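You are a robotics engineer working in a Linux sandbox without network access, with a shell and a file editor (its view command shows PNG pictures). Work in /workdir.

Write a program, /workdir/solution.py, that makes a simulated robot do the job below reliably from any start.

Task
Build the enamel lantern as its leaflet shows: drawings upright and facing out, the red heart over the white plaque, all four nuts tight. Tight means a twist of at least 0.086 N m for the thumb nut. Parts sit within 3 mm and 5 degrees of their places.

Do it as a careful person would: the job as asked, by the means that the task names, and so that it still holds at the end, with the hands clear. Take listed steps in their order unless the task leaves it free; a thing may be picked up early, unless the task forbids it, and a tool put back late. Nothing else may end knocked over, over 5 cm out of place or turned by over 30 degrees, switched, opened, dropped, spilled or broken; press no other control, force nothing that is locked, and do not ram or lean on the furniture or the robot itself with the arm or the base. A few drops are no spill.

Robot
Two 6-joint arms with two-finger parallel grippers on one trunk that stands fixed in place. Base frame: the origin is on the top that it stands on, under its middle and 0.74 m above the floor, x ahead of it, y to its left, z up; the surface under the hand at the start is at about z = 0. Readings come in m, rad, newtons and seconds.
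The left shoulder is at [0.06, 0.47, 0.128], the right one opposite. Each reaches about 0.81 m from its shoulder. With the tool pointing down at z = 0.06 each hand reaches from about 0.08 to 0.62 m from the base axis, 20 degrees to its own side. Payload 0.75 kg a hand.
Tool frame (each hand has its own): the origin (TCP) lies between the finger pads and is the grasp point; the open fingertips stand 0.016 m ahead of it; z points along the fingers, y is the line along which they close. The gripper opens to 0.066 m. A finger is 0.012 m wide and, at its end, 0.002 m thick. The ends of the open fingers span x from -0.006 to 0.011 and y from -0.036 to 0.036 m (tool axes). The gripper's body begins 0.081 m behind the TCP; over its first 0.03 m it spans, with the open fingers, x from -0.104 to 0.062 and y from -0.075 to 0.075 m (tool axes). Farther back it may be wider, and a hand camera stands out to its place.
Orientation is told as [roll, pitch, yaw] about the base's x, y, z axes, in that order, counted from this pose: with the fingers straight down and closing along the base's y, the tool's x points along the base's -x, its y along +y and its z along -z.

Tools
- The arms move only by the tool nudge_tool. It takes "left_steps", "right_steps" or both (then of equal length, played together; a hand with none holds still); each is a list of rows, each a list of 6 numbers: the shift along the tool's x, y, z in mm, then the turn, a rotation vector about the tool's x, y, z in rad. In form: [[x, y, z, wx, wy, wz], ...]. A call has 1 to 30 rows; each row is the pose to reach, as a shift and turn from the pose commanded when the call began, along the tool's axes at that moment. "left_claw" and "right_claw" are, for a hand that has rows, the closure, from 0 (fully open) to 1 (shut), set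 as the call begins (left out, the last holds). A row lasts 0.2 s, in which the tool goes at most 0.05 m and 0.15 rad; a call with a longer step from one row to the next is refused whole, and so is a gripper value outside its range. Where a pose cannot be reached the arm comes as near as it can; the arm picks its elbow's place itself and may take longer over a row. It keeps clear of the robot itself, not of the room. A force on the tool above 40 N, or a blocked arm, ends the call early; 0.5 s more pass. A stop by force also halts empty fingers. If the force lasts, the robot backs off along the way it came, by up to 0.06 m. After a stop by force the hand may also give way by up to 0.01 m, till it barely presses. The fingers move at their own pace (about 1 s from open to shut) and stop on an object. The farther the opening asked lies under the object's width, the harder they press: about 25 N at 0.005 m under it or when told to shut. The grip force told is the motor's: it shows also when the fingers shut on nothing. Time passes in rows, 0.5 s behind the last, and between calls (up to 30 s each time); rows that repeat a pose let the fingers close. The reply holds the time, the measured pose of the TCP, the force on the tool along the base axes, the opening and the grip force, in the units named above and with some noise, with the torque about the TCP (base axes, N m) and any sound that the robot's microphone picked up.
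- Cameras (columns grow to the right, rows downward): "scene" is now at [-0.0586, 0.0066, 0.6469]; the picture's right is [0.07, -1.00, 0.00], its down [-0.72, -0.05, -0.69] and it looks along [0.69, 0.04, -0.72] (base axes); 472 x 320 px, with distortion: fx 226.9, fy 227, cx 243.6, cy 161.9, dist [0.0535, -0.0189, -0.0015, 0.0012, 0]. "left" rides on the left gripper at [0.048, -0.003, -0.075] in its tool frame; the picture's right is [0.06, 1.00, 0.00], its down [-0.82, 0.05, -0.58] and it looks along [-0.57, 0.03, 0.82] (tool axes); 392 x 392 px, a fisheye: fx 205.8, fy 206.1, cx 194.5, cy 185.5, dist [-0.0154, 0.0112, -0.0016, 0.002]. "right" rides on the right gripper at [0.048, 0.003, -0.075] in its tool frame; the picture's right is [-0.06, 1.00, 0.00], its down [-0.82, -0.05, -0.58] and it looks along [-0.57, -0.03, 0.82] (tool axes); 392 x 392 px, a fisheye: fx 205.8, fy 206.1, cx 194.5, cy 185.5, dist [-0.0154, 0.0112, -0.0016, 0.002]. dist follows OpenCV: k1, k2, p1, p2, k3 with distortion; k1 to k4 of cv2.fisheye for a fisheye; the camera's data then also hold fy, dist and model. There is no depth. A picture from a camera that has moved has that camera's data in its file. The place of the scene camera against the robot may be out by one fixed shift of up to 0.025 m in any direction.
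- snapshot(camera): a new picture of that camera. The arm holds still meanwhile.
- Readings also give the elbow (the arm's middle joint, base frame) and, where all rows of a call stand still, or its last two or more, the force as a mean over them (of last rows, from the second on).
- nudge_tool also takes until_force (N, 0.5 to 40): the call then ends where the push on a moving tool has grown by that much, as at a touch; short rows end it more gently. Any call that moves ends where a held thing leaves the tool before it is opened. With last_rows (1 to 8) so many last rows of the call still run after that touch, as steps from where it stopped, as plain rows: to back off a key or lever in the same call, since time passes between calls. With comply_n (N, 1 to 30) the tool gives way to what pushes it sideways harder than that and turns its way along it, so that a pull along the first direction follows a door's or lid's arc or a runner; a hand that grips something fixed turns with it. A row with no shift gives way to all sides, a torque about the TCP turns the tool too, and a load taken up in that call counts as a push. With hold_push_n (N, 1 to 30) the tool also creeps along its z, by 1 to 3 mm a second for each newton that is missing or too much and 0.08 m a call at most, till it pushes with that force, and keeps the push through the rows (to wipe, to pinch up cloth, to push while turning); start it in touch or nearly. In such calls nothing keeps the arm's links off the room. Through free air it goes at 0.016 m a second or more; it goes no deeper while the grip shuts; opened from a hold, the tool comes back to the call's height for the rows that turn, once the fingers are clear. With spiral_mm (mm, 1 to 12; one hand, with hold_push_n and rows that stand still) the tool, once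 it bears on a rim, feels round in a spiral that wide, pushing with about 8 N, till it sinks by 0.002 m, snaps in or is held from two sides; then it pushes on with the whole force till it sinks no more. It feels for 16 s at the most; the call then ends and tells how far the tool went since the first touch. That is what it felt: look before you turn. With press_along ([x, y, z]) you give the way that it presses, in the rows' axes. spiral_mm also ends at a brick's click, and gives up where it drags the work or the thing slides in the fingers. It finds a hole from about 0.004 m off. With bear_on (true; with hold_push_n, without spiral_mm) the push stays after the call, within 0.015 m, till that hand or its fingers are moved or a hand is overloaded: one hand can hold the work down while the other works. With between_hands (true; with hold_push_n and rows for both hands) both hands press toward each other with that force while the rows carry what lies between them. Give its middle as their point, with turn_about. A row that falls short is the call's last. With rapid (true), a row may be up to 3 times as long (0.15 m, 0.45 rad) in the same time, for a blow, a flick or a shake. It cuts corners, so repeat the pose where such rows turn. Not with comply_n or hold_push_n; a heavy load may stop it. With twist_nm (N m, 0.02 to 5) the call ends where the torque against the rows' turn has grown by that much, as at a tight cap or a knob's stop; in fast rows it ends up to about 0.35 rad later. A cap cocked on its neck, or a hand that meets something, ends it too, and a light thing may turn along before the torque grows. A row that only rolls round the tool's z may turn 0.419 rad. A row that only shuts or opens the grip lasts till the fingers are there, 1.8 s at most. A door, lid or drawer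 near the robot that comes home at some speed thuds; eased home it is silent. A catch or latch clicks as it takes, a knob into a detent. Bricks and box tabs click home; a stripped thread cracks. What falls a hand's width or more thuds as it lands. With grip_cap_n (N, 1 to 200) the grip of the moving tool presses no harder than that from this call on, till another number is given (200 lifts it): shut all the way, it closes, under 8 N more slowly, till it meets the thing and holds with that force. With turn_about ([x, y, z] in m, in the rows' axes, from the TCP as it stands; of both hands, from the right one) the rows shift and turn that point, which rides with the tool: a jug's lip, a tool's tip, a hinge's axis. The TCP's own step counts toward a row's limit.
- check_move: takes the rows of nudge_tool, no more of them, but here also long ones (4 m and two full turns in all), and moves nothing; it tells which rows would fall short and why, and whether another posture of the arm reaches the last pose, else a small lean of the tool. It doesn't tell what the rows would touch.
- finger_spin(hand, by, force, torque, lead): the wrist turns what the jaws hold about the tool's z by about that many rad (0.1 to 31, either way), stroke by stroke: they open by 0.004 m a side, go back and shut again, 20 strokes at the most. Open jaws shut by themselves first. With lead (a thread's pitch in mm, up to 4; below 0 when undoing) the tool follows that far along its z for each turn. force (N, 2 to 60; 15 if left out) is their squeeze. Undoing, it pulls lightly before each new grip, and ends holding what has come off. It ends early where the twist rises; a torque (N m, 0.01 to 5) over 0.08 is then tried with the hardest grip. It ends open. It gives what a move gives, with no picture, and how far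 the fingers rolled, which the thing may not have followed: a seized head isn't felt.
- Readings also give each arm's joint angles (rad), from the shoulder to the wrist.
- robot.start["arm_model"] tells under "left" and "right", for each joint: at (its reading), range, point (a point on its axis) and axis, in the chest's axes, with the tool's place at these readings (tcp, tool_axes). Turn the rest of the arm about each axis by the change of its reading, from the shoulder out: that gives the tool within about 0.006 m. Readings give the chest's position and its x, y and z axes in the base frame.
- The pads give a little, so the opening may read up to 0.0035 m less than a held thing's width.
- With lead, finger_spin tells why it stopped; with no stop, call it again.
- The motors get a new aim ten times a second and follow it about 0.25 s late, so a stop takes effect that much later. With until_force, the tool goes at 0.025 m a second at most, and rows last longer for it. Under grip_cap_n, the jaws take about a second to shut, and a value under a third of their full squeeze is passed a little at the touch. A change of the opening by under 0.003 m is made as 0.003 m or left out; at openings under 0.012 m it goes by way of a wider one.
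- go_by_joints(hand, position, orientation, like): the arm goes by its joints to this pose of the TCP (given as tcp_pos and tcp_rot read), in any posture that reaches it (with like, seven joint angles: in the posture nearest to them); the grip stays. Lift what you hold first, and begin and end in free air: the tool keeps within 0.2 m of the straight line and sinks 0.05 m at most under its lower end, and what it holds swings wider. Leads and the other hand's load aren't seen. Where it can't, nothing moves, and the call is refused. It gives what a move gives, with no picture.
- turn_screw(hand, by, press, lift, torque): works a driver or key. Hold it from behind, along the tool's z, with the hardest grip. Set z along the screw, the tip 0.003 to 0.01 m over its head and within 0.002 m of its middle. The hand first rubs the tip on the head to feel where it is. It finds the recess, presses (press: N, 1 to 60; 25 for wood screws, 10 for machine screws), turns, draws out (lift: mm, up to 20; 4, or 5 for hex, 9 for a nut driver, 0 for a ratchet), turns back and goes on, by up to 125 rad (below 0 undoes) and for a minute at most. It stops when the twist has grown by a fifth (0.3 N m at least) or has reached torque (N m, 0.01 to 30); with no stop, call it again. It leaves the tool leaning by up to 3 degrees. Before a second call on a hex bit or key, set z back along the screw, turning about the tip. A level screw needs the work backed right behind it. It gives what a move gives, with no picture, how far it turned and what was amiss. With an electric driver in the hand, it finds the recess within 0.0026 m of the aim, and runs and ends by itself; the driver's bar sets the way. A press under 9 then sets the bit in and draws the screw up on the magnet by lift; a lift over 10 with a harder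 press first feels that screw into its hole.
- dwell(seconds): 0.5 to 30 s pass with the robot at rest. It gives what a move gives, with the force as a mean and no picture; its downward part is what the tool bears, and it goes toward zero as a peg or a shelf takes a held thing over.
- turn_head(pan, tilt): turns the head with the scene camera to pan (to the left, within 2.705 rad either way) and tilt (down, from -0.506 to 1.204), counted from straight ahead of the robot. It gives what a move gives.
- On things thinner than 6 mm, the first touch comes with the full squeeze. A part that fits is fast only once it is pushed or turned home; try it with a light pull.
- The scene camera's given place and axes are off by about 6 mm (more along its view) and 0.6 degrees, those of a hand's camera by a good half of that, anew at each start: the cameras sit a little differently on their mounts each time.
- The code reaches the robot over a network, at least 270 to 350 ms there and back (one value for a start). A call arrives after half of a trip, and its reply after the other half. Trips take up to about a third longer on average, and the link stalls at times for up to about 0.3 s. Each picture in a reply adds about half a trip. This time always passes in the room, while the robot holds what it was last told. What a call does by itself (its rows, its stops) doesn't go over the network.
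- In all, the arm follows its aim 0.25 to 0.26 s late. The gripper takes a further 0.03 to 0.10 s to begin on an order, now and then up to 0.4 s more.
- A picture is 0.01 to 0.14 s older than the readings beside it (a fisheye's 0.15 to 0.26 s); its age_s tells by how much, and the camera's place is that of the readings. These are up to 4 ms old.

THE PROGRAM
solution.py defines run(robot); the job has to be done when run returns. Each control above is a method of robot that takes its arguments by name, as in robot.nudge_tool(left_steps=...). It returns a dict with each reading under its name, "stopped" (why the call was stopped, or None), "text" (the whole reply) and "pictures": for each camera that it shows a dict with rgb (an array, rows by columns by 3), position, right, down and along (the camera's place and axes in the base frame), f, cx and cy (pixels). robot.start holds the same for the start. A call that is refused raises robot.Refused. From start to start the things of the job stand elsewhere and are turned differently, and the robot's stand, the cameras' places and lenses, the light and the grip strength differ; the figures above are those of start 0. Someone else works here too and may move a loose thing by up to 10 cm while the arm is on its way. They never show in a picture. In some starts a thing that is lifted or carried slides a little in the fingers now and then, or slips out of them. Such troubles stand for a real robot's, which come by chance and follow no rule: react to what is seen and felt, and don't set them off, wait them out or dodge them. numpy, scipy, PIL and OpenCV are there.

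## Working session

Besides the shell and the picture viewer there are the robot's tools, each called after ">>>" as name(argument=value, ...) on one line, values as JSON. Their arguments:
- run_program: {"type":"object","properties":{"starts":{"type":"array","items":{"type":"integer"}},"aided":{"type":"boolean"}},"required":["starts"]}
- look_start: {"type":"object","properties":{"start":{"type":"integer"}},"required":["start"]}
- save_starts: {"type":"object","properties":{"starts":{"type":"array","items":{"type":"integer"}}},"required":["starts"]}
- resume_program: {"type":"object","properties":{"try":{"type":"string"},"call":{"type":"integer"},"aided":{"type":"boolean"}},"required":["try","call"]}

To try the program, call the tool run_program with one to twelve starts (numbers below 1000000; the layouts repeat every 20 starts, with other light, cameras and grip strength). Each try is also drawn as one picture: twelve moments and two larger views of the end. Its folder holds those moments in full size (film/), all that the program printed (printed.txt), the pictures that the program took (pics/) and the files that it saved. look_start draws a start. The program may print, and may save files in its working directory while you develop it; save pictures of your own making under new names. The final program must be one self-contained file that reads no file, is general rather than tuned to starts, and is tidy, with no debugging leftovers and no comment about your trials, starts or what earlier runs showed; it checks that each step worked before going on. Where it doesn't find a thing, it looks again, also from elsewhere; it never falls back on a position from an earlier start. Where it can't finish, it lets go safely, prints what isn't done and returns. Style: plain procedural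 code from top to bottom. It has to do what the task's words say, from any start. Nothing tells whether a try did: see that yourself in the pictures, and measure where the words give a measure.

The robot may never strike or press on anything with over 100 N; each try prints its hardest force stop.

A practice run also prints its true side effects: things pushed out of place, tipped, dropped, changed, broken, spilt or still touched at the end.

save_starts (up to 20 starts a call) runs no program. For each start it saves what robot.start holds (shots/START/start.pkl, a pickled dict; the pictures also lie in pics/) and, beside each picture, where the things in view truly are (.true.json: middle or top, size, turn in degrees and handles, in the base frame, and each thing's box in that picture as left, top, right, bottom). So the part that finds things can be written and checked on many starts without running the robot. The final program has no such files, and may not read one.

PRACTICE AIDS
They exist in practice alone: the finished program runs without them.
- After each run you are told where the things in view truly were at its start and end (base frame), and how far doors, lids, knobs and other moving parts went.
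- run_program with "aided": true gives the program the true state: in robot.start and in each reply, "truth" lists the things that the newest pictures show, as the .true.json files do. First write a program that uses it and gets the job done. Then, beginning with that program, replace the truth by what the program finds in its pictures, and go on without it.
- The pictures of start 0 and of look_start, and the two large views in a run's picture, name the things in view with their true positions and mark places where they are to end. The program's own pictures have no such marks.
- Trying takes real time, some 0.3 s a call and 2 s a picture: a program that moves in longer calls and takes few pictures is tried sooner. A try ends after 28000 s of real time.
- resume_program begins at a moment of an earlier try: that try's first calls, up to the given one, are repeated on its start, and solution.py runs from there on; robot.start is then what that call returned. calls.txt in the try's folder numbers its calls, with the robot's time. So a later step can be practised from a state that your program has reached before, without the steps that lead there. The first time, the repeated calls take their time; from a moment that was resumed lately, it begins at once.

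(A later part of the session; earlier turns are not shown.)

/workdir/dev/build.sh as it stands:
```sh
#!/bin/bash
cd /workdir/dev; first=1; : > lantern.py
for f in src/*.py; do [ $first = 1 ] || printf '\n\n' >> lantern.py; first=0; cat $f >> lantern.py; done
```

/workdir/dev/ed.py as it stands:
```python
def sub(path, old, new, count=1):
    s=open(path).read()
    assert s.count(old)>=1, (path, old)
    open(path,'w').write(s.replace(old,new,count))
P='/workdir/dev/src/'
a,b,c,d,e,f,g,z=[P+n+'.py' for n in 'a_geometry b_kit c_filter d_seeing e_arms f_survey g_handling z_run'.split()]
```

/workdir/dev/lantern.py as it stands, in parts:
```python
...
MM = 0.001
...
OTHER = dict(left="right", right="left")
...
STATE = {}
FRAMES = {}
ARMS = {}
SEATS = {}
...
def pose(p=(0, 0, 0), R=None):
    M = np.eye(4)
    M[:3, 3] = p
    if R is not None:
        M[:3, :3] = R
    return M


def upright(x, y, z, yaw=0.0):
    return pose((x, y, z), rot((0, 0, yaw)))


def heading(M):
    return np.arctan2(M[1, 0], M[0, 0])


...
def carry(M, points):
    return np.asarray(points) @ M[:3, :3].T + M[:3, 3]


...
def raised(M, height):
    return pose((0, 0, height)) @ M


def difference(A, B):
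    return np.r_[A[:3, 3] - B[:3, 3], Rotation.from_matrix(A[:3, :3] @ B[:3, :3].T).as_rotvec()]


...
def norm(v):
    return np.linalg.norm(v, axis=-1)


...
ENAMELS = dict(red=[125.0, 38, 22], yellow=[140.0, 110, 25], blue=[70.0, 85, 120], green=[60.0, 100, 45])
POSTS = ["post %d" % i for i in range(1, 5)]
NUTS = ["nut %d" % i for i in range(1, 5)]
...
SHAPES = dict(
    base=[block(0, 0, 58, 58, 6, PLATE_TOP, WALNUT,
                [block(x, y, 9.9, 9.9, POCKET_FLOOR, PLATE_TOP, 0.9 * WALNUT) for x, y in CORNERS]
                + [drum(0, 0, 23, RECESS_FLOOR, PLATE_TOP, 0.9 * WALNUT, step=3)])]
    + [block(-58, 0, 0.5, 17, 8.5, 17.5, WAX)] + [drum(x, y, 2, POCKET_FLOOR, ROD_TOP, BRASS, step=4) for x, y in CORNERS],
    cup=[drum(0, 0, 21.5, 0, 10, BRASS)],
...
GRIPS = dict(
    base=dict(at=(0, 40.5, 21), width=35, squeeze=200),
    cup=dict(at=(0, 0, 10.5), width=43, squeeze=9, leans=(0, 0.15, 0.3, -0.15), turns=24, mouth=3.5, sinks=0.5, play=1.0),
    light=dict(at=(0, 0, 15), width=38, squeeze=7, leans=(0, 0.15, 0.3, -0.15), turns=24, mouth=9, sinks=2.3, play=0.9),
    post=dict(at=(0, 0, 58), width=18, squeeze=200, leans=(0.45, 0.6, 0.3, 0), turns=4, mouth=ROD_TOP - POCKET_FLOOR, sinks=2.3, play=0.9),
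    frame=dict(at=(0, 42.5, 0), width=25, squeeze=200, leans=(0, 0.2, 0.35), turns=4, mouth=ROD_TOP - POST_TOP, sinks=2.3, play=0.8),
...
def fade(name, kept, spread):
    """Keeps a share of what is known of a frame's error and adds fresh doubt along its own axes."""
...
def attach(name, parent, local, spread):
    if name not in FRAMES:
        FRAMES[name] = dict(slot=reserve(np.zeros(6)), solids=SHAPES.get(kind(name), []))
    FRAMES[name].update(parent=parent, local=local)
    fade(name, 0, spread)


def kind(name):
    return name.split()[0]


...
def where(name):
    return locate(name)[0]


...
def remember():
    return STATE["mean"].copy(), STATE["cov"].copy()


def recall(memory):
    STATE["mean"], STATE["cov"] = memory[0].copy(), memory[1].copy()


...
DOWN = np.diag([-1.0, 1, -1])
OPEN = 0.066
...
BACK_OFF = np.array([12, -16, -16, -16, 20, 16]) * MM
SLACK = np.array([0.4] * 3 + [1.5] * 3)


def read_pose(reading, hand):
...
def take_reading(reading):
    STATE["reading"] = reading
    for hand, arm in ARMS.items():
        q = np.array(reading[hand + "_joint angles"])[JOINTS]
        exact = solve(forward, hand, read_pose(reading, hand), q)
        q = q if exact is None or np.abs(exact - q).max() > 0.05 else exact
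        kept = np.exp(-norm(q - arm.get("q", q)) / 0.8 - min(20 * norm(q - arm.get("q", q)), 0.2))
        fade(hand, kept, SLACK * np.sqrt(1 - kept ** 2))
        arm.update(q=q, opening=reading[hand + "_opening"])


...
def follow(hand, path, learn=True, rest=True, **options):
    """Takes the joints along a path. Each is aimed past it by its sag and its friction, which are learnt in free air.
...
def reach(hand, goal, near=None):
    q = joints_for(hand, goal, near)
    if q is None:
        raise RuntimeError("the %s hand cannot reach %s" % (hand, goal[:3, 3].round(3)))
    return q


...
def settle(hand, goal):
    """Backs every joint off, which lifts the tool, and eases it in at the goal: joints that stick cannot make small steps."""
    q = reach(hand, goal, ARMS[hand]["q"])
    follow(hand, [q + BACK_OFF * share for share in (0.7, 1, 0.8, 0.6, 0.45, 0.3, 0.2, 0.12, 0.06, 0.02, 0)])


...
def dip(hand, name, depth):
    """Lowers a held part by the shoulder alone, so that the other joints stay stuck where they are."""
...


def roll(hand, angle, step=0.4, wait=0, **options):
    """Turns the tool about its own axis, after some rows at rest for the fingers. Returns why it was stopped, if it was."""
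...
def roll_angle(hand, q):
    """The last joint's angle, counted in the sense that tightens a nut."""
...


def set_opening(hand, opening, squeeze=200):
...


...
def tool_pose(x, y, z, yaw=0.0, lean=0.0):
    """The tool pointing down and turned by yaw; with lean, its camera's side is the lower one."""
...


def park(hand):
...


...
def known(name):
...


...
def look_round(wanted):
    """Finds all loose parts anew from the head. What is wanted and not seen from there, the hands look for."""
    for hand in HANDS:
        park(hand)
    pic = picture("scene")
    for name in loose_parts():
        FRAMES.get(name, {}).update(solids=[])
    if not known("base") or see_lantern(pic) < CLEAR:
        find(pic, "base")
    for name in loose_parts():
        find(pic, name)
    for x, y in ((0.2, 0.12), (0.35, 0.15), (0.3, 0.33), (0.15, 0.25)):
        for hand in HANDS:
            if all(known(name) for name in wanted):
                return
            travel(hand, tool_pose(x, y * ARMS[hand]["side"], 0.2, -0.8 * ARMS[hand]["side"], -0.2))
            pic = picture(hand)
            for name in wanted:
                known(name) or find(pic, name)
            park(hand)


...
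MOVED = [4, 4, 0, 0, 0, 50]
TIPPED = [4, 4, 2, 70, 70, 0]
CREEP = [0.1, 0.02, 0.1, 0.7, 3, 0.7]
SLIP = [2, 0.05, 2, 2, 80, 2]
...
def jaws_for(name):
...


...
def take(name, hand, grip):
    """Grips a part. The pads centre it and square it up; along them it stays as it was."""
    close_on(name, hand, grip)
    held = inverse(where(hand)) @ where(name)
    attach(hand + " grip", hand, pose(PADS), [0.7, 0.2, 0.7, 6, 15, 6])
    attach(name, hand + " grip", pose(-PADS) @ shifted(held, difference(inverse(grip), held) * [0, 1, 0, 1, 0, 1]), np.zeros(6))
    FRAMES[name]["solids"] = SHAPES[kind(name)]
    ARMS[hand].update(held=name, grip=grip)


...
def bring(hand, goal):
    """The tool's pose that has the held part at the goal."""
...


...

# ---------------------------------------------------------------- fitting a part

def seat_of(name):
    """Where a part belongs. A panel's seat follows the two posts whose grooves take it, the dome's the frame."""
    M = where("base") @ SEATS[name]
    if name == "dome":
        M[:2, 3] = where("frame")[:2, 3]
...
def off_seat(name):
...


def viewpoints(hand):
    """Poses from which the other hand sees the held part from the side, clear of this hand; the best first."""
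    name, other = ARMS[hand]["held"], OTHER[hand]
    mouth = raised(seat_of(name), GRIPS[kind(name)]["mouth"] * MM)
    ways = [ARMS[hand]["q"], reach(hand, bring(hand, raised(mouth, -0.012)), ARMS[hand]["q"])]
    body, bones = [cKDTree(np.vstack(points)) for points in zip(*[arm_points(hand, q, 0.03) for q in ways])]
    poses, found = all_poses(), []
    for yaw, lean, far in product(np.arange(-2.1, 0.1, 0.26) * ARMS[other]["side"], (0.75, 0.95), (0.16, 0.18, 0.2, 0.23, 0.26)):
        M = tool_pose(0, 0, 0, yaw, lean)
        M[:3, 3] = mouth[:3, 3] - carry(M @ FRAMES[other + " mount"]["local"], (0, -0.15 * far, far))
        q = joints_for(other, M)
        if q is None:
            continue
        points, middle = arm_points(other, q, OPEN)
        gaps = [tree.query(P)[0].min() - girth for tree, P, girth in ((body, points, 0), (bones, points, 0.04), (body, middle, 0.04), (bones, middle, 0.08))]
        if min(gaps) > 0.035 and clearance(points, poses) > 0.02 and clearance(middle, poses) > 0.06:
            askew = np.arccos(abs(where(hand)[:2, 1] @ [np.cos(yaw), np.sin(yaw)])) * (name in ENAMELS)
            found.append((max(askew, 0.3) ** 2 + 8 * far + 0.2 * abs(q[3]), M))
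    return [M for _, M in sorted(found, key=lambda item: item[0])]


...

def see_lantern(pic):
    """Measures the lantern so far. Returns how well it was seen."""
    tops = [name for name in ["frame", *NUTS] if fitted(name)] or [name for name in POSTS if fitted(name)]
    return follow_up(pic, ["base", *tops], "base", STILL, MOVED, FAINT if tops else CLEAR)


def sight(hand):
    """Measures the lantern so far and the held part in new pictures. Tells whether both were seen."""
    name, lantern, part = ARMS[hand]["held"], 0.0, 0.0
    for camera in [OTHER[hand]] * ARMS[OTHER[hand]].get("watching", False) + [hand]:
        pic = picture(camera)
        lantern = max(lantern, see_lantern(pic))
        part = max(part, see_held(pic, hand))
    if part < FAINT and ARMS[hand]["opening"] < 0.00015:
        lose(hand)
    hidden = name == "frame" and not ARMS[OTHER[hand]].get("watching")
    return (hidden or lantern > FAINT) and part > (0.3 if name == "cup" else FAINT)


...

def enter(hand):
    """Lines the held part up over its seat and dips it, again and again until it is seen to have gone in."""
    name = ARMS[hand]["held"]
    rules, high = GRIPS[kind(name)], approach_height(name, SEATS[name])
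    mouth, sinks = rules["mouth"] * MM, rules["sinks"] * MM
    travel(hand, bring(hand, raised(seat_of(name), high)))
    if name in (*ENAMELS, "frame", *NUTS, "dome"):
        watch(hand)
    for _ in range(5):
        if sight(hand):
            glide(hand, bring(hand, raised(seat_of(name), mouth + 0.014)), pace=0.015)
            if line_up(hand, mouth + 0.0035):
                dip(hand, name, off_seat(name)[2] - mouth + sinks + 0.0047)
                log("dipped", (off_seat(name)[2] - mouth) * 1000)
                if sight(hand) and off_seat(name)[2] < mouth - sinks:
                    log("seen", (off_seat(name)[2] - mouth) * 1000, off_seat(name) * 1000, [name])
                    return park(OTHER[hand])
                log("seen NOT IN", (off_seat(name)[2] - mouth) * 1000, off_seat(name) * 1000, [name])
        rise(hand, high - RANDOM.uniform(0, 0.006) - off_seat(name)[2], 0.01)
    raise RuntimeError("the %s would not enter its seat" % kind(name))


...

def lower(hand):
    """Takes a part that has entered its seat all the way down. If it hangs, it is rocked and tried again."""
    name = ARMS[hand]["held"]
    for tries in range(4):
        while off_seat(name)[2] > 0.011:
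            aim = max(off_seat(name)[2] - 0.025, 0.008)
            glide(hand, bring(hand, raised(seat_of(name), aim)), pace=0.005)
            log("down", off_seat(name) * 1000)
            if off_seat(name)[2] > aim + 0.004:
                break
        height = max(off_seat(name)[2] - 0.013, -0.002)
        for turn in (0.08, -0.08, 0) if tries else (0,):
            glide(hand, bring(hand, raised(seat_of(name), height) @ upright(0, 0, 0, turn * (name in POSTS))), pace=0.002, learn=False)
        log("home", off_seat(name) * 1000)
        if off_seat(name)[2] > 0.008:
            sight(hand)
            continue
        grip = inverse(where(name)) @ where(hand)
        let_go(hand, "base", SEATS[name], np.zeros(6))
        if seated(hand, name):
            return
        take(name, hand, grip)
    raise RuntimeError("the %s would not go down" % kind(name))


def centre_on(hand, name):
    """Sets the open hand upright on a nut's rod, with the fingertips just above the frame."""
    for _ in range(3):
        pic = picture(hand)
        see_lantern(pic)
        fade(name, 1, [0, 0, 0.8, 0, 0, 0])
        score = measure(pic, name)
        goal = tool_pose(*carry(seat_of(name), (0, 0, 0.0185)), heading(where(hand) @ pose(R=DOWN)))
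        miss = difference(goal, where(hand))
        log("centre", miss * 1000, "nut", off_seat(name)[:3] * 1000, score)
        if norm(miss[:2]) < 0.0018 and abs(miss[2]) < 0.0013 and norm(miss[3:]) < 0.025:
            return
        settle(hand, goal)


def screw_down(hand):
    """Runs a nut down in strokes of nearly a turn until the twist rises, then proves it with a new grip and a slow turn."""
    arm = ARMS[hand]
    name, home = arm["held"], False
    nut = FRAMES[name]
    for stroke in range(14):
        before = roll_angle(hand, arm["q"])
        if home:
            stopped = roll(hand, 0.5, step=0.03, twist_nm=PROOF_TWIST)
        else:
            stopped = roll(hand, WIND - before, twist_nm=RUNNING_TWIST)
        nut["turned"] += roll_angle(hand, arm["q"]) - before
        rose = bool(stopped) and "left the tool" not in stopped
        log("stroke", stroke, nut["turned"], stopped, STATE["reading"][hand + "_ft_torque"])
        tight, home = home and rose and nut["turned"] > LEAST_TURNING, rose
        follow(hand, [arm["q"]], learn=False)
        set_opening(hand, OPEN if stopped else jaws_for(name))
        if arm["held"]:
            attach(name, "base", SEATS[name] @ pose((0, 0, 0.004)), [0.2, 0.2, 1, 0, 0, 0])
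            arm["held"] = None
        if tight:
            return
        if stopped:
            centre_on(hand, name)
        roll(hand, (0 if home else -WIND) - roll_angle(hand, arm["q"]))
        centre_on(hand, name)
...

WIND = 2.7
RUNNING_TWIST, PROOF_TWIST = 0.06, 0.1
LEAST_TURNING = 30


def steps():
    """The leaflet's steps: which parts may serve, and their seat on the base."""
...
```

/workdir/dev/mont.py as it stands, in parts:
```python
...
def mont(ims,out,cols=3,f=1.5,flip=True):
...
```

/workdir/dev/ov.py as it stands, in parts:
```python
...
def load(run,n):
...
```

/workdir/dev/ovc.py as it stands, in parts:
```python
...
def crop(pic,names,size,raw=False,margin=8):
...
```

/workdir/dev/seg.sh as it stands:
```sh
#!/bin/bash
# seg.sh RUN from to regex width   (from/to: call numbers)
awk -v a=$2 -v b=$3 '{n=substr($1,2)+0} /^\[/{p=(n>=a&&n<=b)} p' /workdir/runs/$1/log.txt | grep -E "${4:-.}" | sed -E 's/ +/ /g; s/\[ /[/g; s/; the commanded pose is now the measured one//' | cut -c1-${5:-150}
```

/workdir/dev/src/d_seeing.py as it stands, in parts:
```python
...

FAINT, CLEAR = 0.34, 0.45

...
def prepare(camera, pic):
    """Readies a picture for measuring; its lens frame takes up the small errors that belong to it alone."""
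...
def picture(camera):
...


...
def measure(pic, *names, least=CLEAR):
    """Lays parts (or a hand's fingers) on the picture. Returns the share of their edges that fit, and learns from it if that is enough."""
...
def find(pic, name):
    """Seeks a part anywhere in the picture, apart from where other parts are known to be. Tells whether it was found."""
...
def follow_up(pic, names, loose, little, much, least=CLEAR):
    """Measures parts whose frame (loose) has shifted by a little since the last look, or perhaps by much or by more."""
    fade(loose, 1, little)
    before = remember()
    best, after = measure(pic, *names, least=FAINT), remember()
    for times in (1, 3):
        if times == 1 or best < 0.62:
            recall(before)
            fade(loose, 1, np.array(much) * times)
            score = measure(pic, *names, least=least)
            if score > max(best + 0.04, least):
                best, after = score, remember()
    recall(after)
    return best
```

```bash
cd /workdir/dev; python - <<'EOF'
from ed import *
sub(d,'FAINT, CLEAR = 0.34, 0.45','DIM, FAINT, CLEAR = 0.3, 0.34, 0.45')
sub(d,'measure(pic, *names, least=FAINT), remember()','measure(pic, *names, least=min(least, FAINT)), remember()')
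sub(e,'SLACK = np.array([0.4] * 3 + [1.5] * 3)\n','SLACK = np.array([0.4] * 3 + [1.5] * 3)\nROLL_SLACK = np.array([0, 0, 0, 1.5, 1.5, 0])\n')
sub(e,'fade(hand, kept, SLACK * np.sqrt(1 - kept ** 2))','fade(hand, kept, (SLACK + ROLL_SLACK * abs(q[5])) * np.sqrt(1 - kept ** 2))')
sub(g,'''def see_lantern(pic):''','''def see_lantern(pic, much=MOVED):''')
sub(g,'STILL, MOVED, FAINT if tops else CLEAR)','STILL, much, DIM if tops else CLEAR)')
sub(g,'TIPPED = [4, 4, 2, 70, 70, 0]\n','SHOVED = [10, 10, 0, 0, 0, 70]\nTIPPED = [4, 4, 2, 70, 70, 0]\nLIFTED = [0.5, 0.5, 2.5, 15, 15, 10]\n')
sub(g,'(hidden or lantern > FAINT) and part > (0.3 if name == "cup" else FAINT)','(hidden or lantern > DIM) and part > (DIM if name == "cup" else FAINT)')
sub(g,'''    ways = [ARMS[hand]["q"], reach(hand, bring(hand, raised(mouth, -0.012)), ARMS[hand]["q"])]
''','''    low = bring(hand, raised(mouth, -0.012))
    ways = [ARMS[hand]["q"]] + [reach(hand, low @ upright(0, 0, 0, turn), ARMS[hand]["q"]) for turn in {0, FIRST_TURN * (name in NUTS)}]
''')
sub(g,'''            askew = np.arccos(abs(where(hand)[:2, 1] @ [np.cos(yaw), np.sin(yaw)])) * (name in ENAMELS)
''','''            best_way = where(hand)[:2, 1 if name in ENAMELS else 0]
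            askew = np.arccos(abs(best_way @ [np.cos(yaw), np.sin(yaw)])) * (name in (*ENAMELS, *NUTS))
''')
sub(g,'''def enter(hand):''','''def gone_in(hand):
    """Looks at a part that was dipped. Tells whether it has sunk into its seat."""
    name = ARMS[hand]["held"]
    rules = GRIPS[kind(name)]
    seen = sight(hand)
    log("seen", seen, off_seat(name)[2] * 1000 - rules["mouth"], off_seat(name) * 1000, [name])
    return seen and off_seat(name)[2] < (rules["mouth"] - rules["sinks"]) * MM


def caught(hand):
    """Gives a nut that was dipped part of a turn and a light pull. Tells whether the lantern came along; if not, the turn is undone."""
    name = ARMS[hand]["held"]
    roll(hand, FIRST_TURN)
    dip(hand, name, -0.006)
    memory = remember()
    fade("base", 1, LIFTED)
    holds = sight(hand) and off_seat(name)[2] < (GRIPS["nut"]["mouth"] + 1.2) * MM
    log("seen", holds, off_seat(name)[2] * 1000 - 7, off_seat(name) * 1000, [name], difference(where("base"), STATE["board"]) * 1000)
    recall(memory)
    if holds:
        attach(name, "base", SEATS[name] @ pose((0, 0, 0.005)), [0.2, 0.2, 1, 0, 0, 0])
        ARMS[hand]["held"] = None
        dip(hand, name, 0.0075)
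    else:
        roll(hand, -FIRST_TURN - 0.15)
    return holds


def enter(hand):''')
sub(g,'''                if sight(hand) and off_seat(name)[2] < mouth - sinks:
                    log("seen", (off_seat(name)[2] - mouth) * 1000, off_seat(name) * 1000, [name])
                    return park(OTHER[hand])
                log("seen NOT IN", (off_seat(name)[2] - mouth) * 1000, off_seat(name) * 1000, [name])
''','''                if caught(hand) if name in NUTS else gone_in(hand):
                    return park(OTHER[hand])
                log("NOT IN")
''')
s=open(g).read(); i=s.index('def centre_on(')
s=s[:i]+'''def centre_on(hand, name):
    """Sets the open hand upright on a nut's rod, with the fingertips just above the frame."""
    fade(name, 1, [0, 0, 0.8, 0, 0, 0])
    for _ in range(4):
        score = see_lantern(picture(hand))
        if score < DIM:
            raise RuntimeError("the lantern is not where it was")
        goal = tool_pose(*carry(seat_of(name), (0, 0, 0.0185)), heading(where(hand) @ pose(R=DOWN)))
        miss = difference(goal, where(hand))
        log("centre", miss * 1000, "nut", off_seat(name)[:3] * 1000, score)
        if norm(miss[:2]) < 0.0018 and abs(miss[2]) < 0.0013 and norm(miss[3:]) < 0.025:
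            return
        settle(hand, goal)


def screw_down(hand, name):
    """Runs a nut down in strokes of nearly a turn until the twist rises, then proves it with a new grip and a slow turn."""
    arm, nut, home = ARMS[hand], FRAMES[name], False
    for _ in range(14):
        if arm["opening"] > 0.024:
            roll(hand, (0 if home else -WIND) - roll_angle(hand, arm["q"]))
            centre_on(hand, name)
            set_opening(hand, 0)
        if not 0.015 < arm["opening"] < 0.024:
            raise RuntimeError("the grip on the nut is not right")
        before = roll_angle(hand, arm["q"])
        if home:
            stopped = roll(hand, 0.5, step=0.03, twist_nm=PROOF_TWIST)
        else:
            stopped = roll(hand, WIND - before, twist_nm=RUNNING_TWIST)
        nut["turned"] += roll_angle(hand, arm["q"]) - before
        rose = "torque" in str(stopped)
        log("stroke", nut["turned"], stopped, STATE["reading"][hand + "_ft_torque"])
        follow(hand, [arm["q"]], learn=False)
        set_opening(hand, OPEN if stopped else jaws_for(name))
        if home and rose and nut["turned"] > LEAST_TURNING:
            return
        home = rose
        if stopped:
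            centre_on(hand, name)
    raise RuntimeError("the nut would not tighten")
'''
s=s.replace('''def lower(hand):
    """Takes a part that has entered its seat all the way down. If it hangs, it is rocked and tried again."""
    name = ARMS[hand]["held"]
''','''def lower(hand, name):
    """Takes a part that has entered its seat all the way down. If it hangs, it is rocked and tried again."""
    if not ARMS[hand]["held"]:
        take(name, hand, ARMS[hand]["grip"])
''')
s=s.replace('''    FRAMES[name]["solids"] = SHAPES[kind(name)]
    ARMS[hand].update(held=name, grip=grip)''','''    FRAMES[name].update(solids=SHAPES[kind(name)], hand=hand)
    ARMS[hand].update(held=name, grip=grip)''')
s=s.replace('''# ---------------------------------------------------------------- fitting a part
''','''# ---------------------------------------------------------------- fitting a part

WIND, FIRST_TURN, LEAST_TURNING = 2.7, 0.6, 30
RUNNING_TWIST, PROOF_TWIST = 0.06, 0.1

''')
open(g,'w').write(s)
sub(z,'''WIND = 2.7
RUNNING_TWIST, PROOF_TWIST = 0.06, 0.1
LEAST_TURNING = 30


''','')
sub(f,'''    if not known("base") or see_lantern(pic) < CLEAR:
        find(pic, "base")''','''    if not known("base") or see_lantern(pic, SHOVED) < CLEAR and not any(map(fitted, POSTS)):
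        find(pic, "base")''')
EOF
bash seg.sh 033_start4 0 2000 "FAIL|plan green|left the" 150 | tail -20
```

```text
[352 808s] plan green right [279.3 -277.9 71.7 -332.9 -294.1 -1540.8]
[362 836s] !! nudge_tool stopped in row 14 (right hand): the held thing left the tool []
[362 836s] FAIL the green is no longer in the right hand
[369 852s] plan green right [284.7 -284.3 71.7 -319.3 -316.7 -1640.3]
[374 865s] FAIL the green is not where it was
[381 882s] plan green right [284.5 -284.2 71.7 -320.5 -315.5 -1640.4]
[386 896s] FAIL the green is not where it was
[393 912s] plan green right [284.4 -283. 71.7 -329. -307.9 -1656.1]
[398 926s] FAIL the green is not where it was
[405 942s] plan green right [284.7 -284.7 71.7 -316.4 -319.2 -1634.5]
[410 956s] FAIL the green is not where it was
[417 972s] plan green right [284.6 -284.7 71.7 -313.8 -321.4 -1627.8]
[422 987s] FAIL the green is not where it was
[429 1003s] plan green right [284.4 -284.5 71.7 -314. -321.9 -1635.8]
[434 1017s] FAIL the green is not where it was
```

```bash
cd /workdir/dev; bash seg.sh 033_start4 352 375 "." 170; python ov.py 033_start4 356,358,372,374 2
```

```text
[352 808s] glide r 2 at [227.7 4.2 139.3] miss [0.4 1. -0.7] dq [1. 1.6 1.1 -4.6 -5.7 4.5] F [0. 1.8 -1.2] op 12.6
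[352 808s] DONE base[-1.5 -1.6 -1.2]([0.23, -0.038, 0.057], [0.006, 0.109], -90.0, 0) blue[-0.2 -1.6 -0.2]([0.229, 0.003, 0.059], [0.024, 0.093], -180.0, 0)
[352 808s] CHECKPOINT green9
[352 808s] wall 1309
[352 808s] plan green right [279.3 -277.9 71.7 -332.9 -294.1 -1540.8]
[353 813s] travel r 14 at [263.5 -280.5 121.5] miss [-0.5 0.1 4.1] dq [-6.4 -17.3 2.1 13.1 -2.1 -11.2] F [1. 0.8 -0.4] op 65.5
[354 813s] pic right green=0.71
[356 820s] travel r 21 at [249.6 -277.5 116.3] miss [-0. 1. -0.3] dq [0.8 4.8 -4.2 1.9 2.6 3.6] F [1.1 2. 0.2] op 65.5
[357 820s] pic right green=0.52
[358 824s] glide r 6 at [273.5 -277.4 103.1] miss [-0.2 0.8 -0.5] dq [3.3 -1.1 2.7 -2. -6. 0.4] F [2.2 1.7 0. ] op 24.1
[359 827s] glide r 10 at [273. -279.5 70.8] miss [-0.7 -1.4 -0.9] dq [-2.1 -0.8 5.1 1.5 -2.1 -5.9] F [-0.1 0.2 -0.8] op 24.1
[360 831s] settle r 11 at [273.9 -279. 71.1] miss [0.2 -0.9 -0.7] dq [-1.5 1.8 1. -1.4 0.2 -0.3] F [-0.5 -1.6 -1. ] op 24.1
[362 836s] !! nudge_tool stopped in row 14 (right hand): the held thing left the tool []
[362 836s] FAIL the green is no longer in the right hand
[364 840s] glide l 2 at [304.6 467.6 282.1] miss [-2.3 -2.4 0.2] dq [-1.5 3. -3.6 14.2 16.3 -1.5] F [-1.9 -0.4 -2.7] op 65.9
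[366 844s] glide r 2 at [273.6 -279.4 139.8] miss [-0.3 -0.8 -0.3] dq [-0.2 2.7 -0.6 -1.2 5.4 -0. ] F [-1.7 -0.3 -0.3] op 10.0
[368 852s] travel r 29 at [310.5 -469.2 260.1] miss [0.2 0.6 0.1] dq [-5. 0.8 -1. 9.4 0.3 -2.4] F [-0.2 0.8 -2.7] op 10.0
[369 852s] plan green right [284.7 -284.3 71.7 -319.3 -316.7 -1640.3]
[369 852s] pic scene base=0.77 post1=0.55 post2=0.59 post3=0.70 post4=0.76 frame=0.70 dome=0.66 green=0.46 nut1=0.87 nut2=0.79 nut3=0.87 nut4=0.84
[370 858s] travel r 15 at [269.5 -286.4 115.4] miss [0.2 -0.6 -1.5] dq [-2.1 8.2 -3. 1. 5.6 2.6] F [-0.2 -0.9 -1.3] op 65.9
[371 858s] pic right green=0.49
[373 865s] travel r 20 at [259.7 -274.7 116.5] miss [0.6 2. 0.1] dq [4.9 2.7 -4.3 -3.4 -2.4 -0.9] F [0.6 0.1 -1.7] op 65.9
[374 865s] FAIL the green is not where it was
[374 865s] pic right green=0.41Traceback (most recent call last):
  File "/workdir/dev/ov.py", line 22, in <module>
    pic,d=load(run,int(n)); im=dbg.overlay(pic,[] if 'raw' in sys.argv else d['names'],f)
          ~~~~^^^^^^^^^^^^
  File "/workdir/dev/ov.py", line 8, in load
    d=pickle.load(open(fs[ns.index(n)],'rb'))
                          ~~~~~~~~^^^
ValueError: 356 is not in list
```

View /workdir/tmp/a.png

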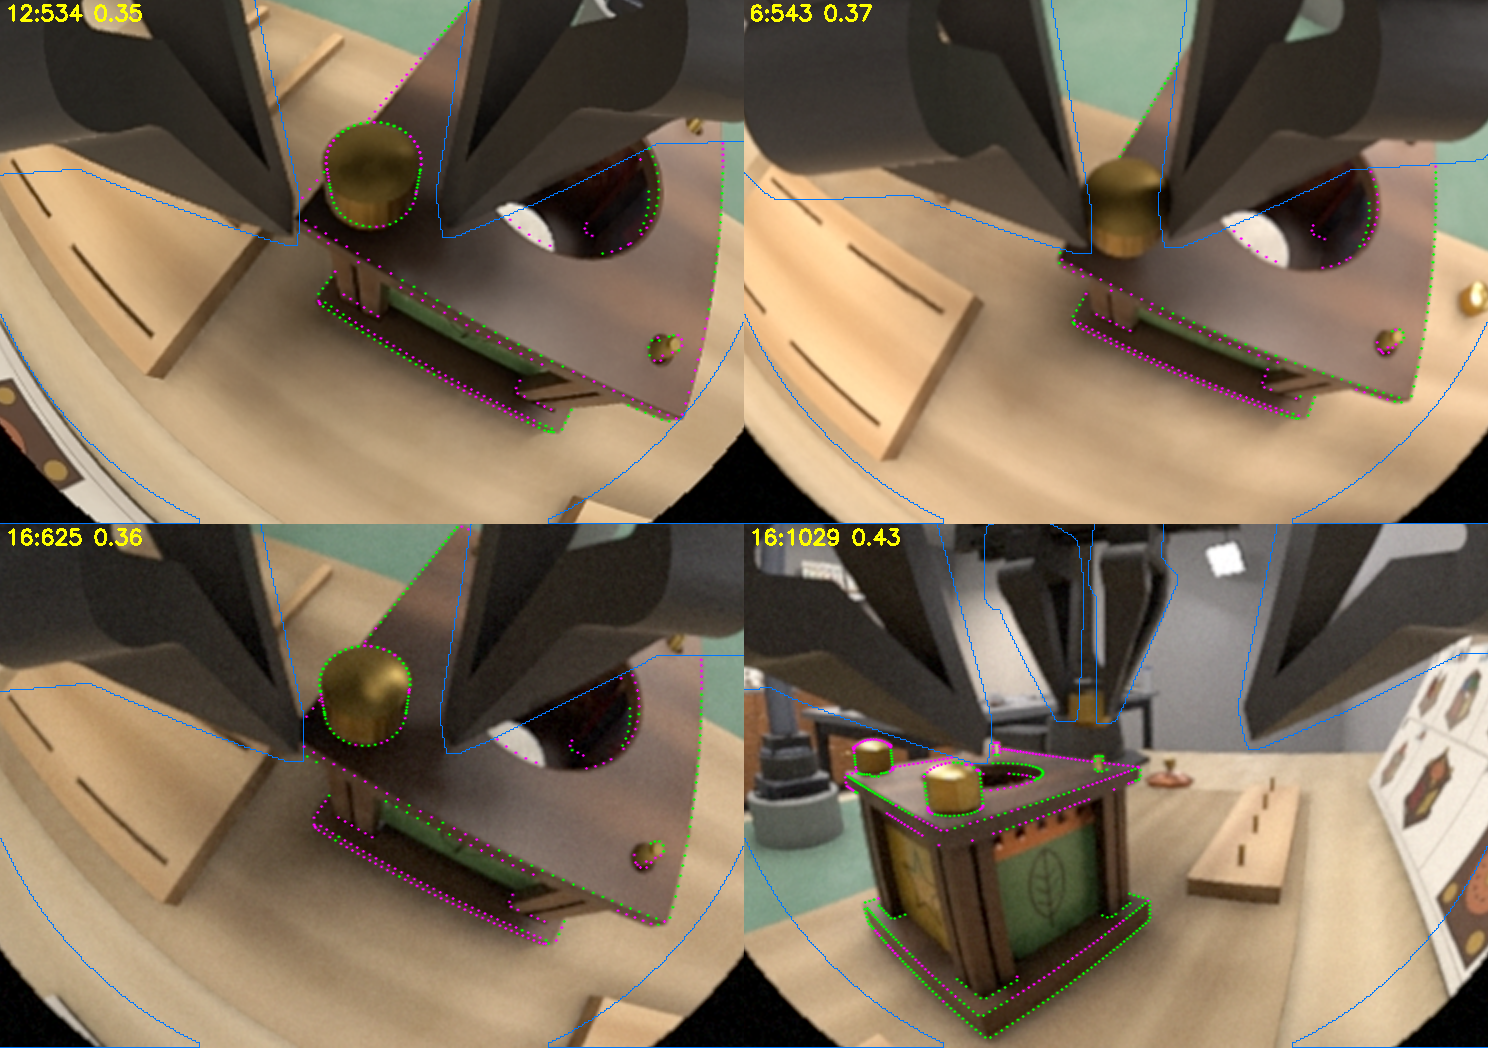

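```bash
cd /workdir/dev; bash build.sh; python ov.py 033_start4 354,357,371,374 2 20,110,372,392
```

```text
(no output)
```

View /workdir/tmp/a.png

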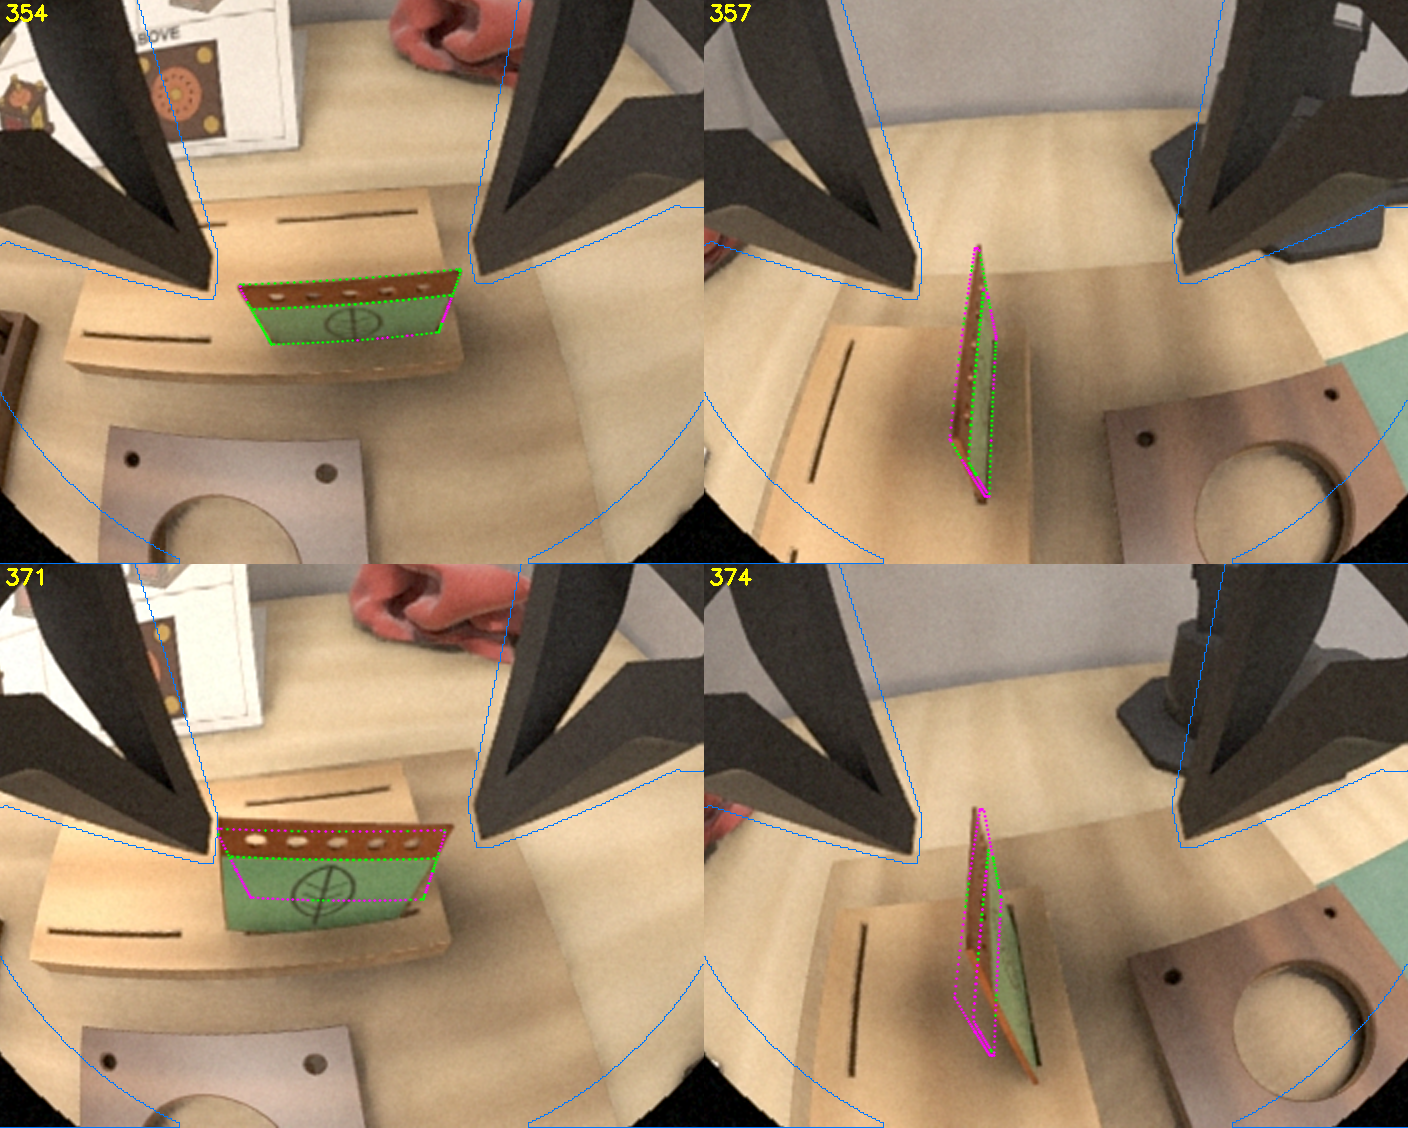

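```bash
cd /workdir/dev; for r in ../runs/03[0-3]_* ../runs/02[6-9]_*; do [ -f $r/log.txt ] || continue; awk -v r=$(basename $r) '/left the tool|no longer in/{ if ($0 ~ /left the tool/) {row=$0; sub(/.*stopped in /,"",row); sub(/\(.*/,"",row)} else { print r, $1, $6, row, "| prev:", p2, "|", p1; row=""; } } /\] (glide|travel|settle|dip) /{p2=p1; p1=$3" "$5" z="$9$10$11}' $r/log.txt; done | sed -E 's/miss.{0,8}//g' | cut -c1-130; grep -h "not where it was" ../runs/033_*/log.txt | awk '{print $5}' | sort | uniq -c
```

```text
032_start1 [549 is row 17  | prev: glide 1 z=303.5]glide 1 z=153.4]
033_start1 [508 is row 8  | prev: glide 6 z=-220.525.9]e 11 z=-221.26.4]
033_start10 [808 is row 15  | prev: travel 20 z=-469.2258.1]l 21 z=198.6]
033_start4 [362 is row 14  | prev: glide 10 z=-279.570.8]e 11 z=-279.71.1]
033_start5 [828 is row 6  | prev: travel 16 z=-150.2199.7]l 15 z=-471.9260.8]
026_start4 [99 is row 10  | prev: glide 7 z=32.5]le 11 z=33.6]
      6 green
      8 nut
      7 red
```

```bash
cd /workdir/dev; cat > t_tilt.py <<'EOF'
import sys; sys.path.insert(0,'/workdir/dev')
from ov import *
from ovc import crop
ims=[]; run='033_start4'
def nextpic(n):
    d=pickle.load(open(f'/workdir/runs/{run}/ov/{n:03d}.pkl','rb'))
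    for h,arm in L.ARMS.items():
        q=d['A'][h]['q']; kept=np.exp(-L.norm(q-arm['q'])/0.8-min(20*L.norm(q-arm['q']),0.2)); L.fade(h,kept,L.SLACK*np.sqrt(1-kept**2)); arm.update(q=q,opening=d['A'][h]['opening'])
    pic=d['pic']; pic['rgb']=cv2.imdecode(pic['png'],1); return L.prepare(d['cam'],pic)
for n0 in (369,381,393,405,417):
  for much in ([4,4,2,70,70,50],):
    load(run,n0); p=nextpic(n0+2); s=L.follow_up(p,['green'],'green',L.STILL,much); a=L.difference(L.where('green'),np.eye(4))*1000; ims.append(crop(p,['green'],300))
    p=nextpic(n0+5); s2=L.measure(p,'green',least=L.FAINT); print(n0,'%.2f %.2f'%(s,s2),a.round(0),(L.difference(L.where('green'),np.eye(4))*1000).round(0)); ims.append(crop(p,['green'],300))
mont(ims[::2]+ims[1::2],'/workdir/tmp/a.png',cols=5,f=1,flip=False)
EOF
python t_tilt.py
```

```text
369 0.56 0.05 [ 303. -292.   11.  188. -150.  -69.] [ 303. -292.   11.  188. -150.  -69.]
381 0.62 0.20 [ 270. -272.   13.  170.  228.  -60.] [ 270. -272.   13.  170.  228.  -60.]
393 0.55 0.01 [ 302. -298.   12.  143. -148.  -90.] [ 302. -298.   12.  143. -148.  -90.]
405 0.55 0.18 [ 301. -305.   11.  128. -158. -107.] [ 301. -305.   11.  128. -158. -107.]
417 0.58 0.08 [ 302. -291.   14.   72. -145. -137.] [ 302. -291.   14.   72. -145. -137.]
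```

View /workdir/tmp/a.png

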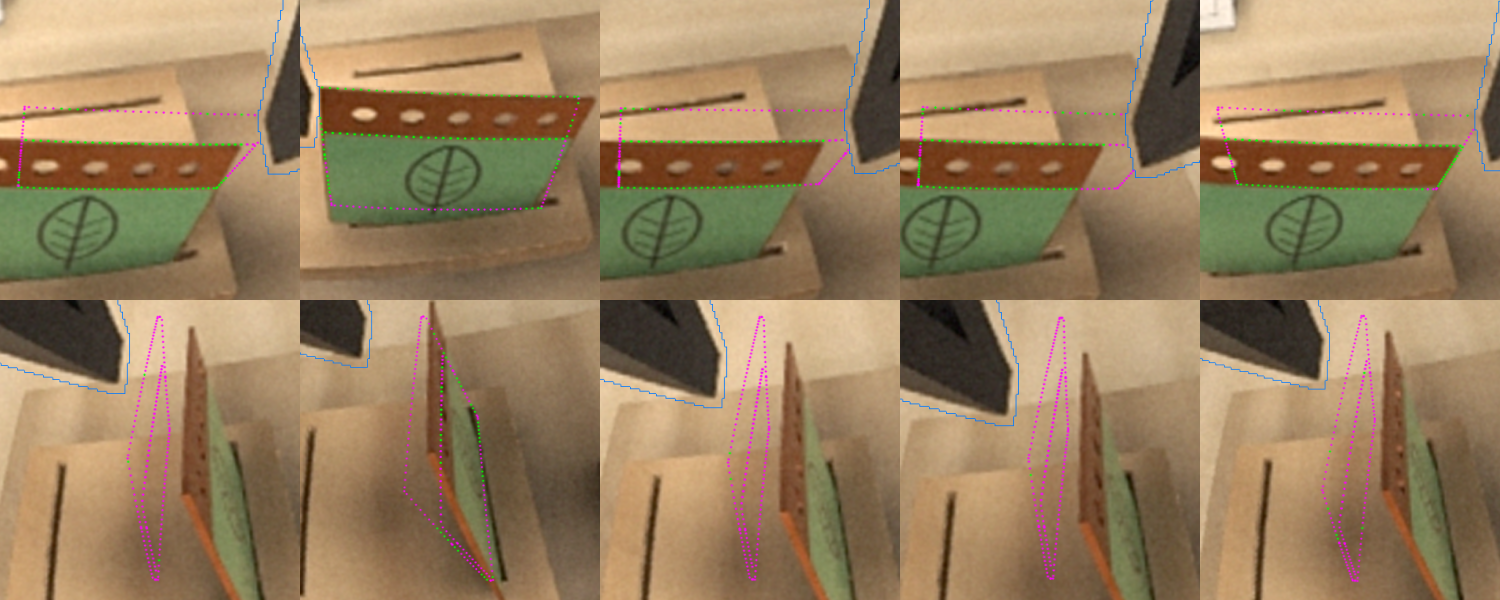

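```bash
cd /workdir/dev; for r in 14 16 0 2 9; do echo == $r; bash seg.sh 033_start$r 0 2000 "FAIL|plan nut|plan pass|pic scene|!!.*(blocked|force|reach)" 150 | awk '/plan nut/{p=1} p' | grep -v "force on the tool" | head -24 | cut -c1-140; done
```

```text
== 14
[697 1644s] plan nut 1 right [120.5 0.2 20.7 -1.5 -2.3 1567.6]
[808 1920s] plan pass nut 3 left [120. -0. 1.]
[827 1970s] plan nut 3 right [120.9 -2. 21. -4.9 0.4 1569.4]
[922 2207s] plan nut 4 left [335.4 175. 24.7 0. 0. -785.4]
[1032 2468s] plan nut 2 left [425.1 403.4 24.2 0. 0. 0. ]
[1034 2474s] FAIL the nut is not where it was
[1040 2486s] plan nut 2 left [511. 400. 24.3 0. 0. 0. ]
[1040 2486s] pic scene base=0.79 frame=0.87 nut1=0.68 nut3=0.67 nut4=0.64 dome=0.76 nut2=0.82
== 16
[536 1215s] plan nut 1 right [122. 0.7 20.6 -2.7 0.5 1311.8]
[672 1524s] plan nut 2 left [263.5 117.8 24.7 0. 0. -1309. ]
[780 1710s] FAIL the nut would not enter its seat
[787 1729s] pic scene base=0.68 frame=0.85 nut1=0.69 dome=0.62 nut3=0.85 nut4=0.78
[890 1909s] FAIL the nut is not on its rod
[897 1925s] plan nut 3 left [332.3 279.8 24.8 0. 0. -523.6]
[897 1925s] pic scene base=0.69 frame=0.87 nut1=0.65 dome=0.61 nut2=0.83 nut3=0.78 nut4=0.54
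[995 2152s] plan pass nut 4 right [120. -0. 1.]
[1000 2170s] FAIL the nut is not where it was
[1008 2192s] plan pass nut 4 left [120. -0. 1.]
[1008 2192s] pic scene base=0.77 frame=0.83 nut1=0.61 nut3=0.82 dome=0.60 nut2=0.84 nut4=0.65
[1009 2201s] FAIL the left arm was stopped on its way
[1015 2213s] plan nut 2 left [179.2 295.8 24.7 0. 0. -1047.2]
[1015 2213s] pic scene base=0.79 frame=0.84 nut1=0.62 nut3=0.79 dome=0.60 nut2=0.85 nut4=0.53
[1117 2454s] plan nut 4 left [549.7 200.1 24.8 0. 0. -523.6]
[1121 2463s] FAIL the nut is not where it was
[1128 2478s] plan pass nut 4 left [120. -0. 1.]
[1128 2478s] pic scene base=0.81 frame=0.84 nut1=0.61 nut2=0.79 nut3=0.83 dome=0.61 nut4=0.52
[1131 2489s] FAIL the nut is not where it was
[1137 2503s] plan pass nut 4 left [120. -0. 1.]
[1137 2503s] pic scene base=0.82 frame=0.85 nut1=0.61 nut2=0.74 nut3=0.79 dome=0.61 nut4=0.51
[1138 2511s] FAIL the left arm was stopped on its way
[1144 2522s] plan pass nut 4 left [120. -0. 1.]
[1144 2522s] pic scene base=0.81 frame=0.85 nut1=0.61 nut2=0.74 nut3=0.78 dome=0.59 nut4=0.62
== 0
[450 1089s] plan nut 3 right [120.5 -0.9 20.3 -3.4 -2.1 1305.2]
[495 1180s] FAIL the nut would not enter its seat
[503 1203s] pic scene base=0.72 frame=0.71 dome=0.75 nut1=0.90 nut2=0.90 nut4=0.89
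[601 1435s] plan nut 1 left [263.7 190.9 24.4 0. 0. -1047.2]
[717 1714s] plan nut 2 left [263.4 251.6 24.4 0. 0. -785.4]
[797 1908s] FAIL the nut is not on its rod
[804 1924s] plan nut 4 left [408.2 50.1 24.3 0. 0. 785.4]
[804 1924s] pic scene base=0.79 frame=0.75 nut1=0.67 nut3=0.64 dome=0.74 nut2=0.89 nut4=0.94
[807 1933s] FAIL the nut is not where it was
[813 1947s] plan nut 2 left [439.9 387.7 24.3 0. 0. -261.8]
[813 1947s] pic scene base=0.80 frame=0.75 nut1=0.64 nut3=0.63 dome=0.75 nut2=0.87 nut4=0.94
[1028 2319s] FAIL the nut would not enter its seat
[1044 2361s] plan nut 2 left [423.3 383.3 24.2 0. 0. -261.8]
[1044 2361s] pic scene base=0.84 frame=0.74 nut1=0.63 nut3=0.70 dome=0.74 nut2=0.70 nut4=0.94
[1095 2457s] FAIL the nut would not enter its seat
[1102 2475s] pic scene base=0.76 frame=0.74 nut1=0.63 nut3=0.75 dome=0.73 nut4=0.88
[1121 2510s] FAIL the nut would not enter its seat
[1128 2529s] pic scene base=0.77 frame=0.76 nut1=0.66 nut3=0.75 dome=0.74 nut4=0.80
[1147 2565s] FAIL the nut would not enter its seat
[1163 2607s] plan nut 4 left [425.2 380.7 24.3 0. 0. -261.8]
[1163 2607s] pic scene base=0.76 frame=0.76 nut1=0.65 nut3=0.72 dome=0.74 nut2=0.89 nut4=0.69
[1211 2698s] FAIL the nut would not enter its seat
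== 2
[405 926s] plan nut 4 right [182.9 81.5 24.7 0. 0. 1309. ]
[506 1163s] plan nut 1 left [182.3 140.4 24.6 0. 0. -1309. ]
[629 1440s] plan nut 2 left [182.7 200.7 24.5 0. 0. -1309. ]
[732 1680s] FAIL the nut is not on its rod
[739 1696s] plan nut 3 left [371.3 25.3 24.3 0. 0. 785.4]
[739 1696s] pic scene base=0.68 frame=0.78 nut1=0.70 nut4=0.60 dome=0.73 nut2=0.84 nut3=0.94
[742 1705s] FAIL the nut is not where it was
[749 1719s] plan nut 2 left [141.5 247.8 24.5 0. 0. -1309. ]
[749 1719s] pic scene base=0.70 frame=0.79 nut1=0.68 nut4=0.59 dome=0.72 nut2=0.84 nut3=0.92
[837 1872s] FAIL the left hand cannot reach [0.3 0.1 0.1]
[855 1920s] plan nut 2 left [142.5 247. 24.4 0. 0. -1309. ]
[855 1920s] pic scene base=0.55 frame=0.53 nut1=0.58 nut4=0.65 dome=0.73 nut2=0.83 nut3=0.58
[1070 2297s] FAIL the nut would not enter its seat
[1077 2314s] pic scene base=0.69 frame=0.69 nut1=0.71 nut4=0.62 dome=0.80 nut3=0.83
[1102 2354s] FAIL the nut would not enter its seat
[1109 2371s] pic scene base=0.69 frame=0.70 nut1=0.69 nut4=0.61 dome=0.74 nut3=0.88
[1158 2432s] FAIL the nut would not enter its seat
[1174 2476s] plan nut 2 left [133.4 242.9 24.6 0. 0. -1309. ]
[1174 2476s] pic scene base=0.71 frame=0.67 nut1=0.76 nut4=0.66 dome=0.77 nut2=0.61 nut3=0.58
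[1254 2624s] FAIL the left hand cannot reach [0.3 0.2 0.1]
== 9
[454 1076s] plan nut 3 left [118. 123.5 24.6 0. 0. 1309. ]
[568 1353s] plan nut 2 left [119.1 183.9 24.4 0. 0. -1309. ]
[663 1586s] plan nut 4 left [120.2 242.7 24.4 0. 0. -1309. ]
[759 1814s] FAIL the nut is not on its rod
[766 1828s] plan pass nut 4 left [100. -90. 6.]
[766 1828s] pic scene base=0.72 frame=0.78 nut2=0.86 nut3=0.61 dome=0.73 nut1=0.88 nut4=0.69
[767 1838s] FAIL the left arm was stopped on its way
[773 1849s] plan nut 1 left [147.1 282.6 24.3 0. 0. -1047.2]
[773 1849s] pic scene base=0.72 frame=0.81 nut2=0.82 nut3=0.62 dome=0.73 nut1=0.89 nut4=0.68
[915 2095s] FAIL the nut would not enter its seat
[931 2137s] pic scene base=0.27 frame=0.11 nut2=0.15 nut3=0.06 dome=0.73 nut1=0.89 nut4=0.68
[962 2228s] pic scene base=0.33 dome=0.74 nut1=0.89 nut4=0.68
[993 2320s] pic scene base=0.17 dome=0.76 nut1=0.90 nut4=0.67
[1023 2410s] FAIL nowhere to be seen: base
[1028 2418s] pic scene base=0.13 dome=0.74 nut1=0.87 nut4=0.69
[1059 2510s] pic scene base=0.14 dome=0.74 nut1=0.91 nut4=0.72
[1090 2600s] pic scene base=0.22 dome=0.74 nut1=0.91 nut4=0.69
[1120 2692s] FAIL nowhere to be seen: base
[1125 2700s] pic scene base=0.23 dome=0.73 nut1=0.90 nut4=0.70
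[1156 2790s] FAIL no hand can take the nut to its seat
[1156 2790s] pic scene base=0.41 dome=0.73 nut1=0.89 nut4=0.70
[1161 2823s] pic scene base=0.21 frame=0.11 nut2=0.01 nut3=0.03 dome=0.75 nut1=0.88 nut4=0.70
[1192 2915s] pic scene base=0.15 dome=0.74 nut1=0.89 nut4=0.69
[1223 3007s] FAIL no hand can take the nut to its seat
```

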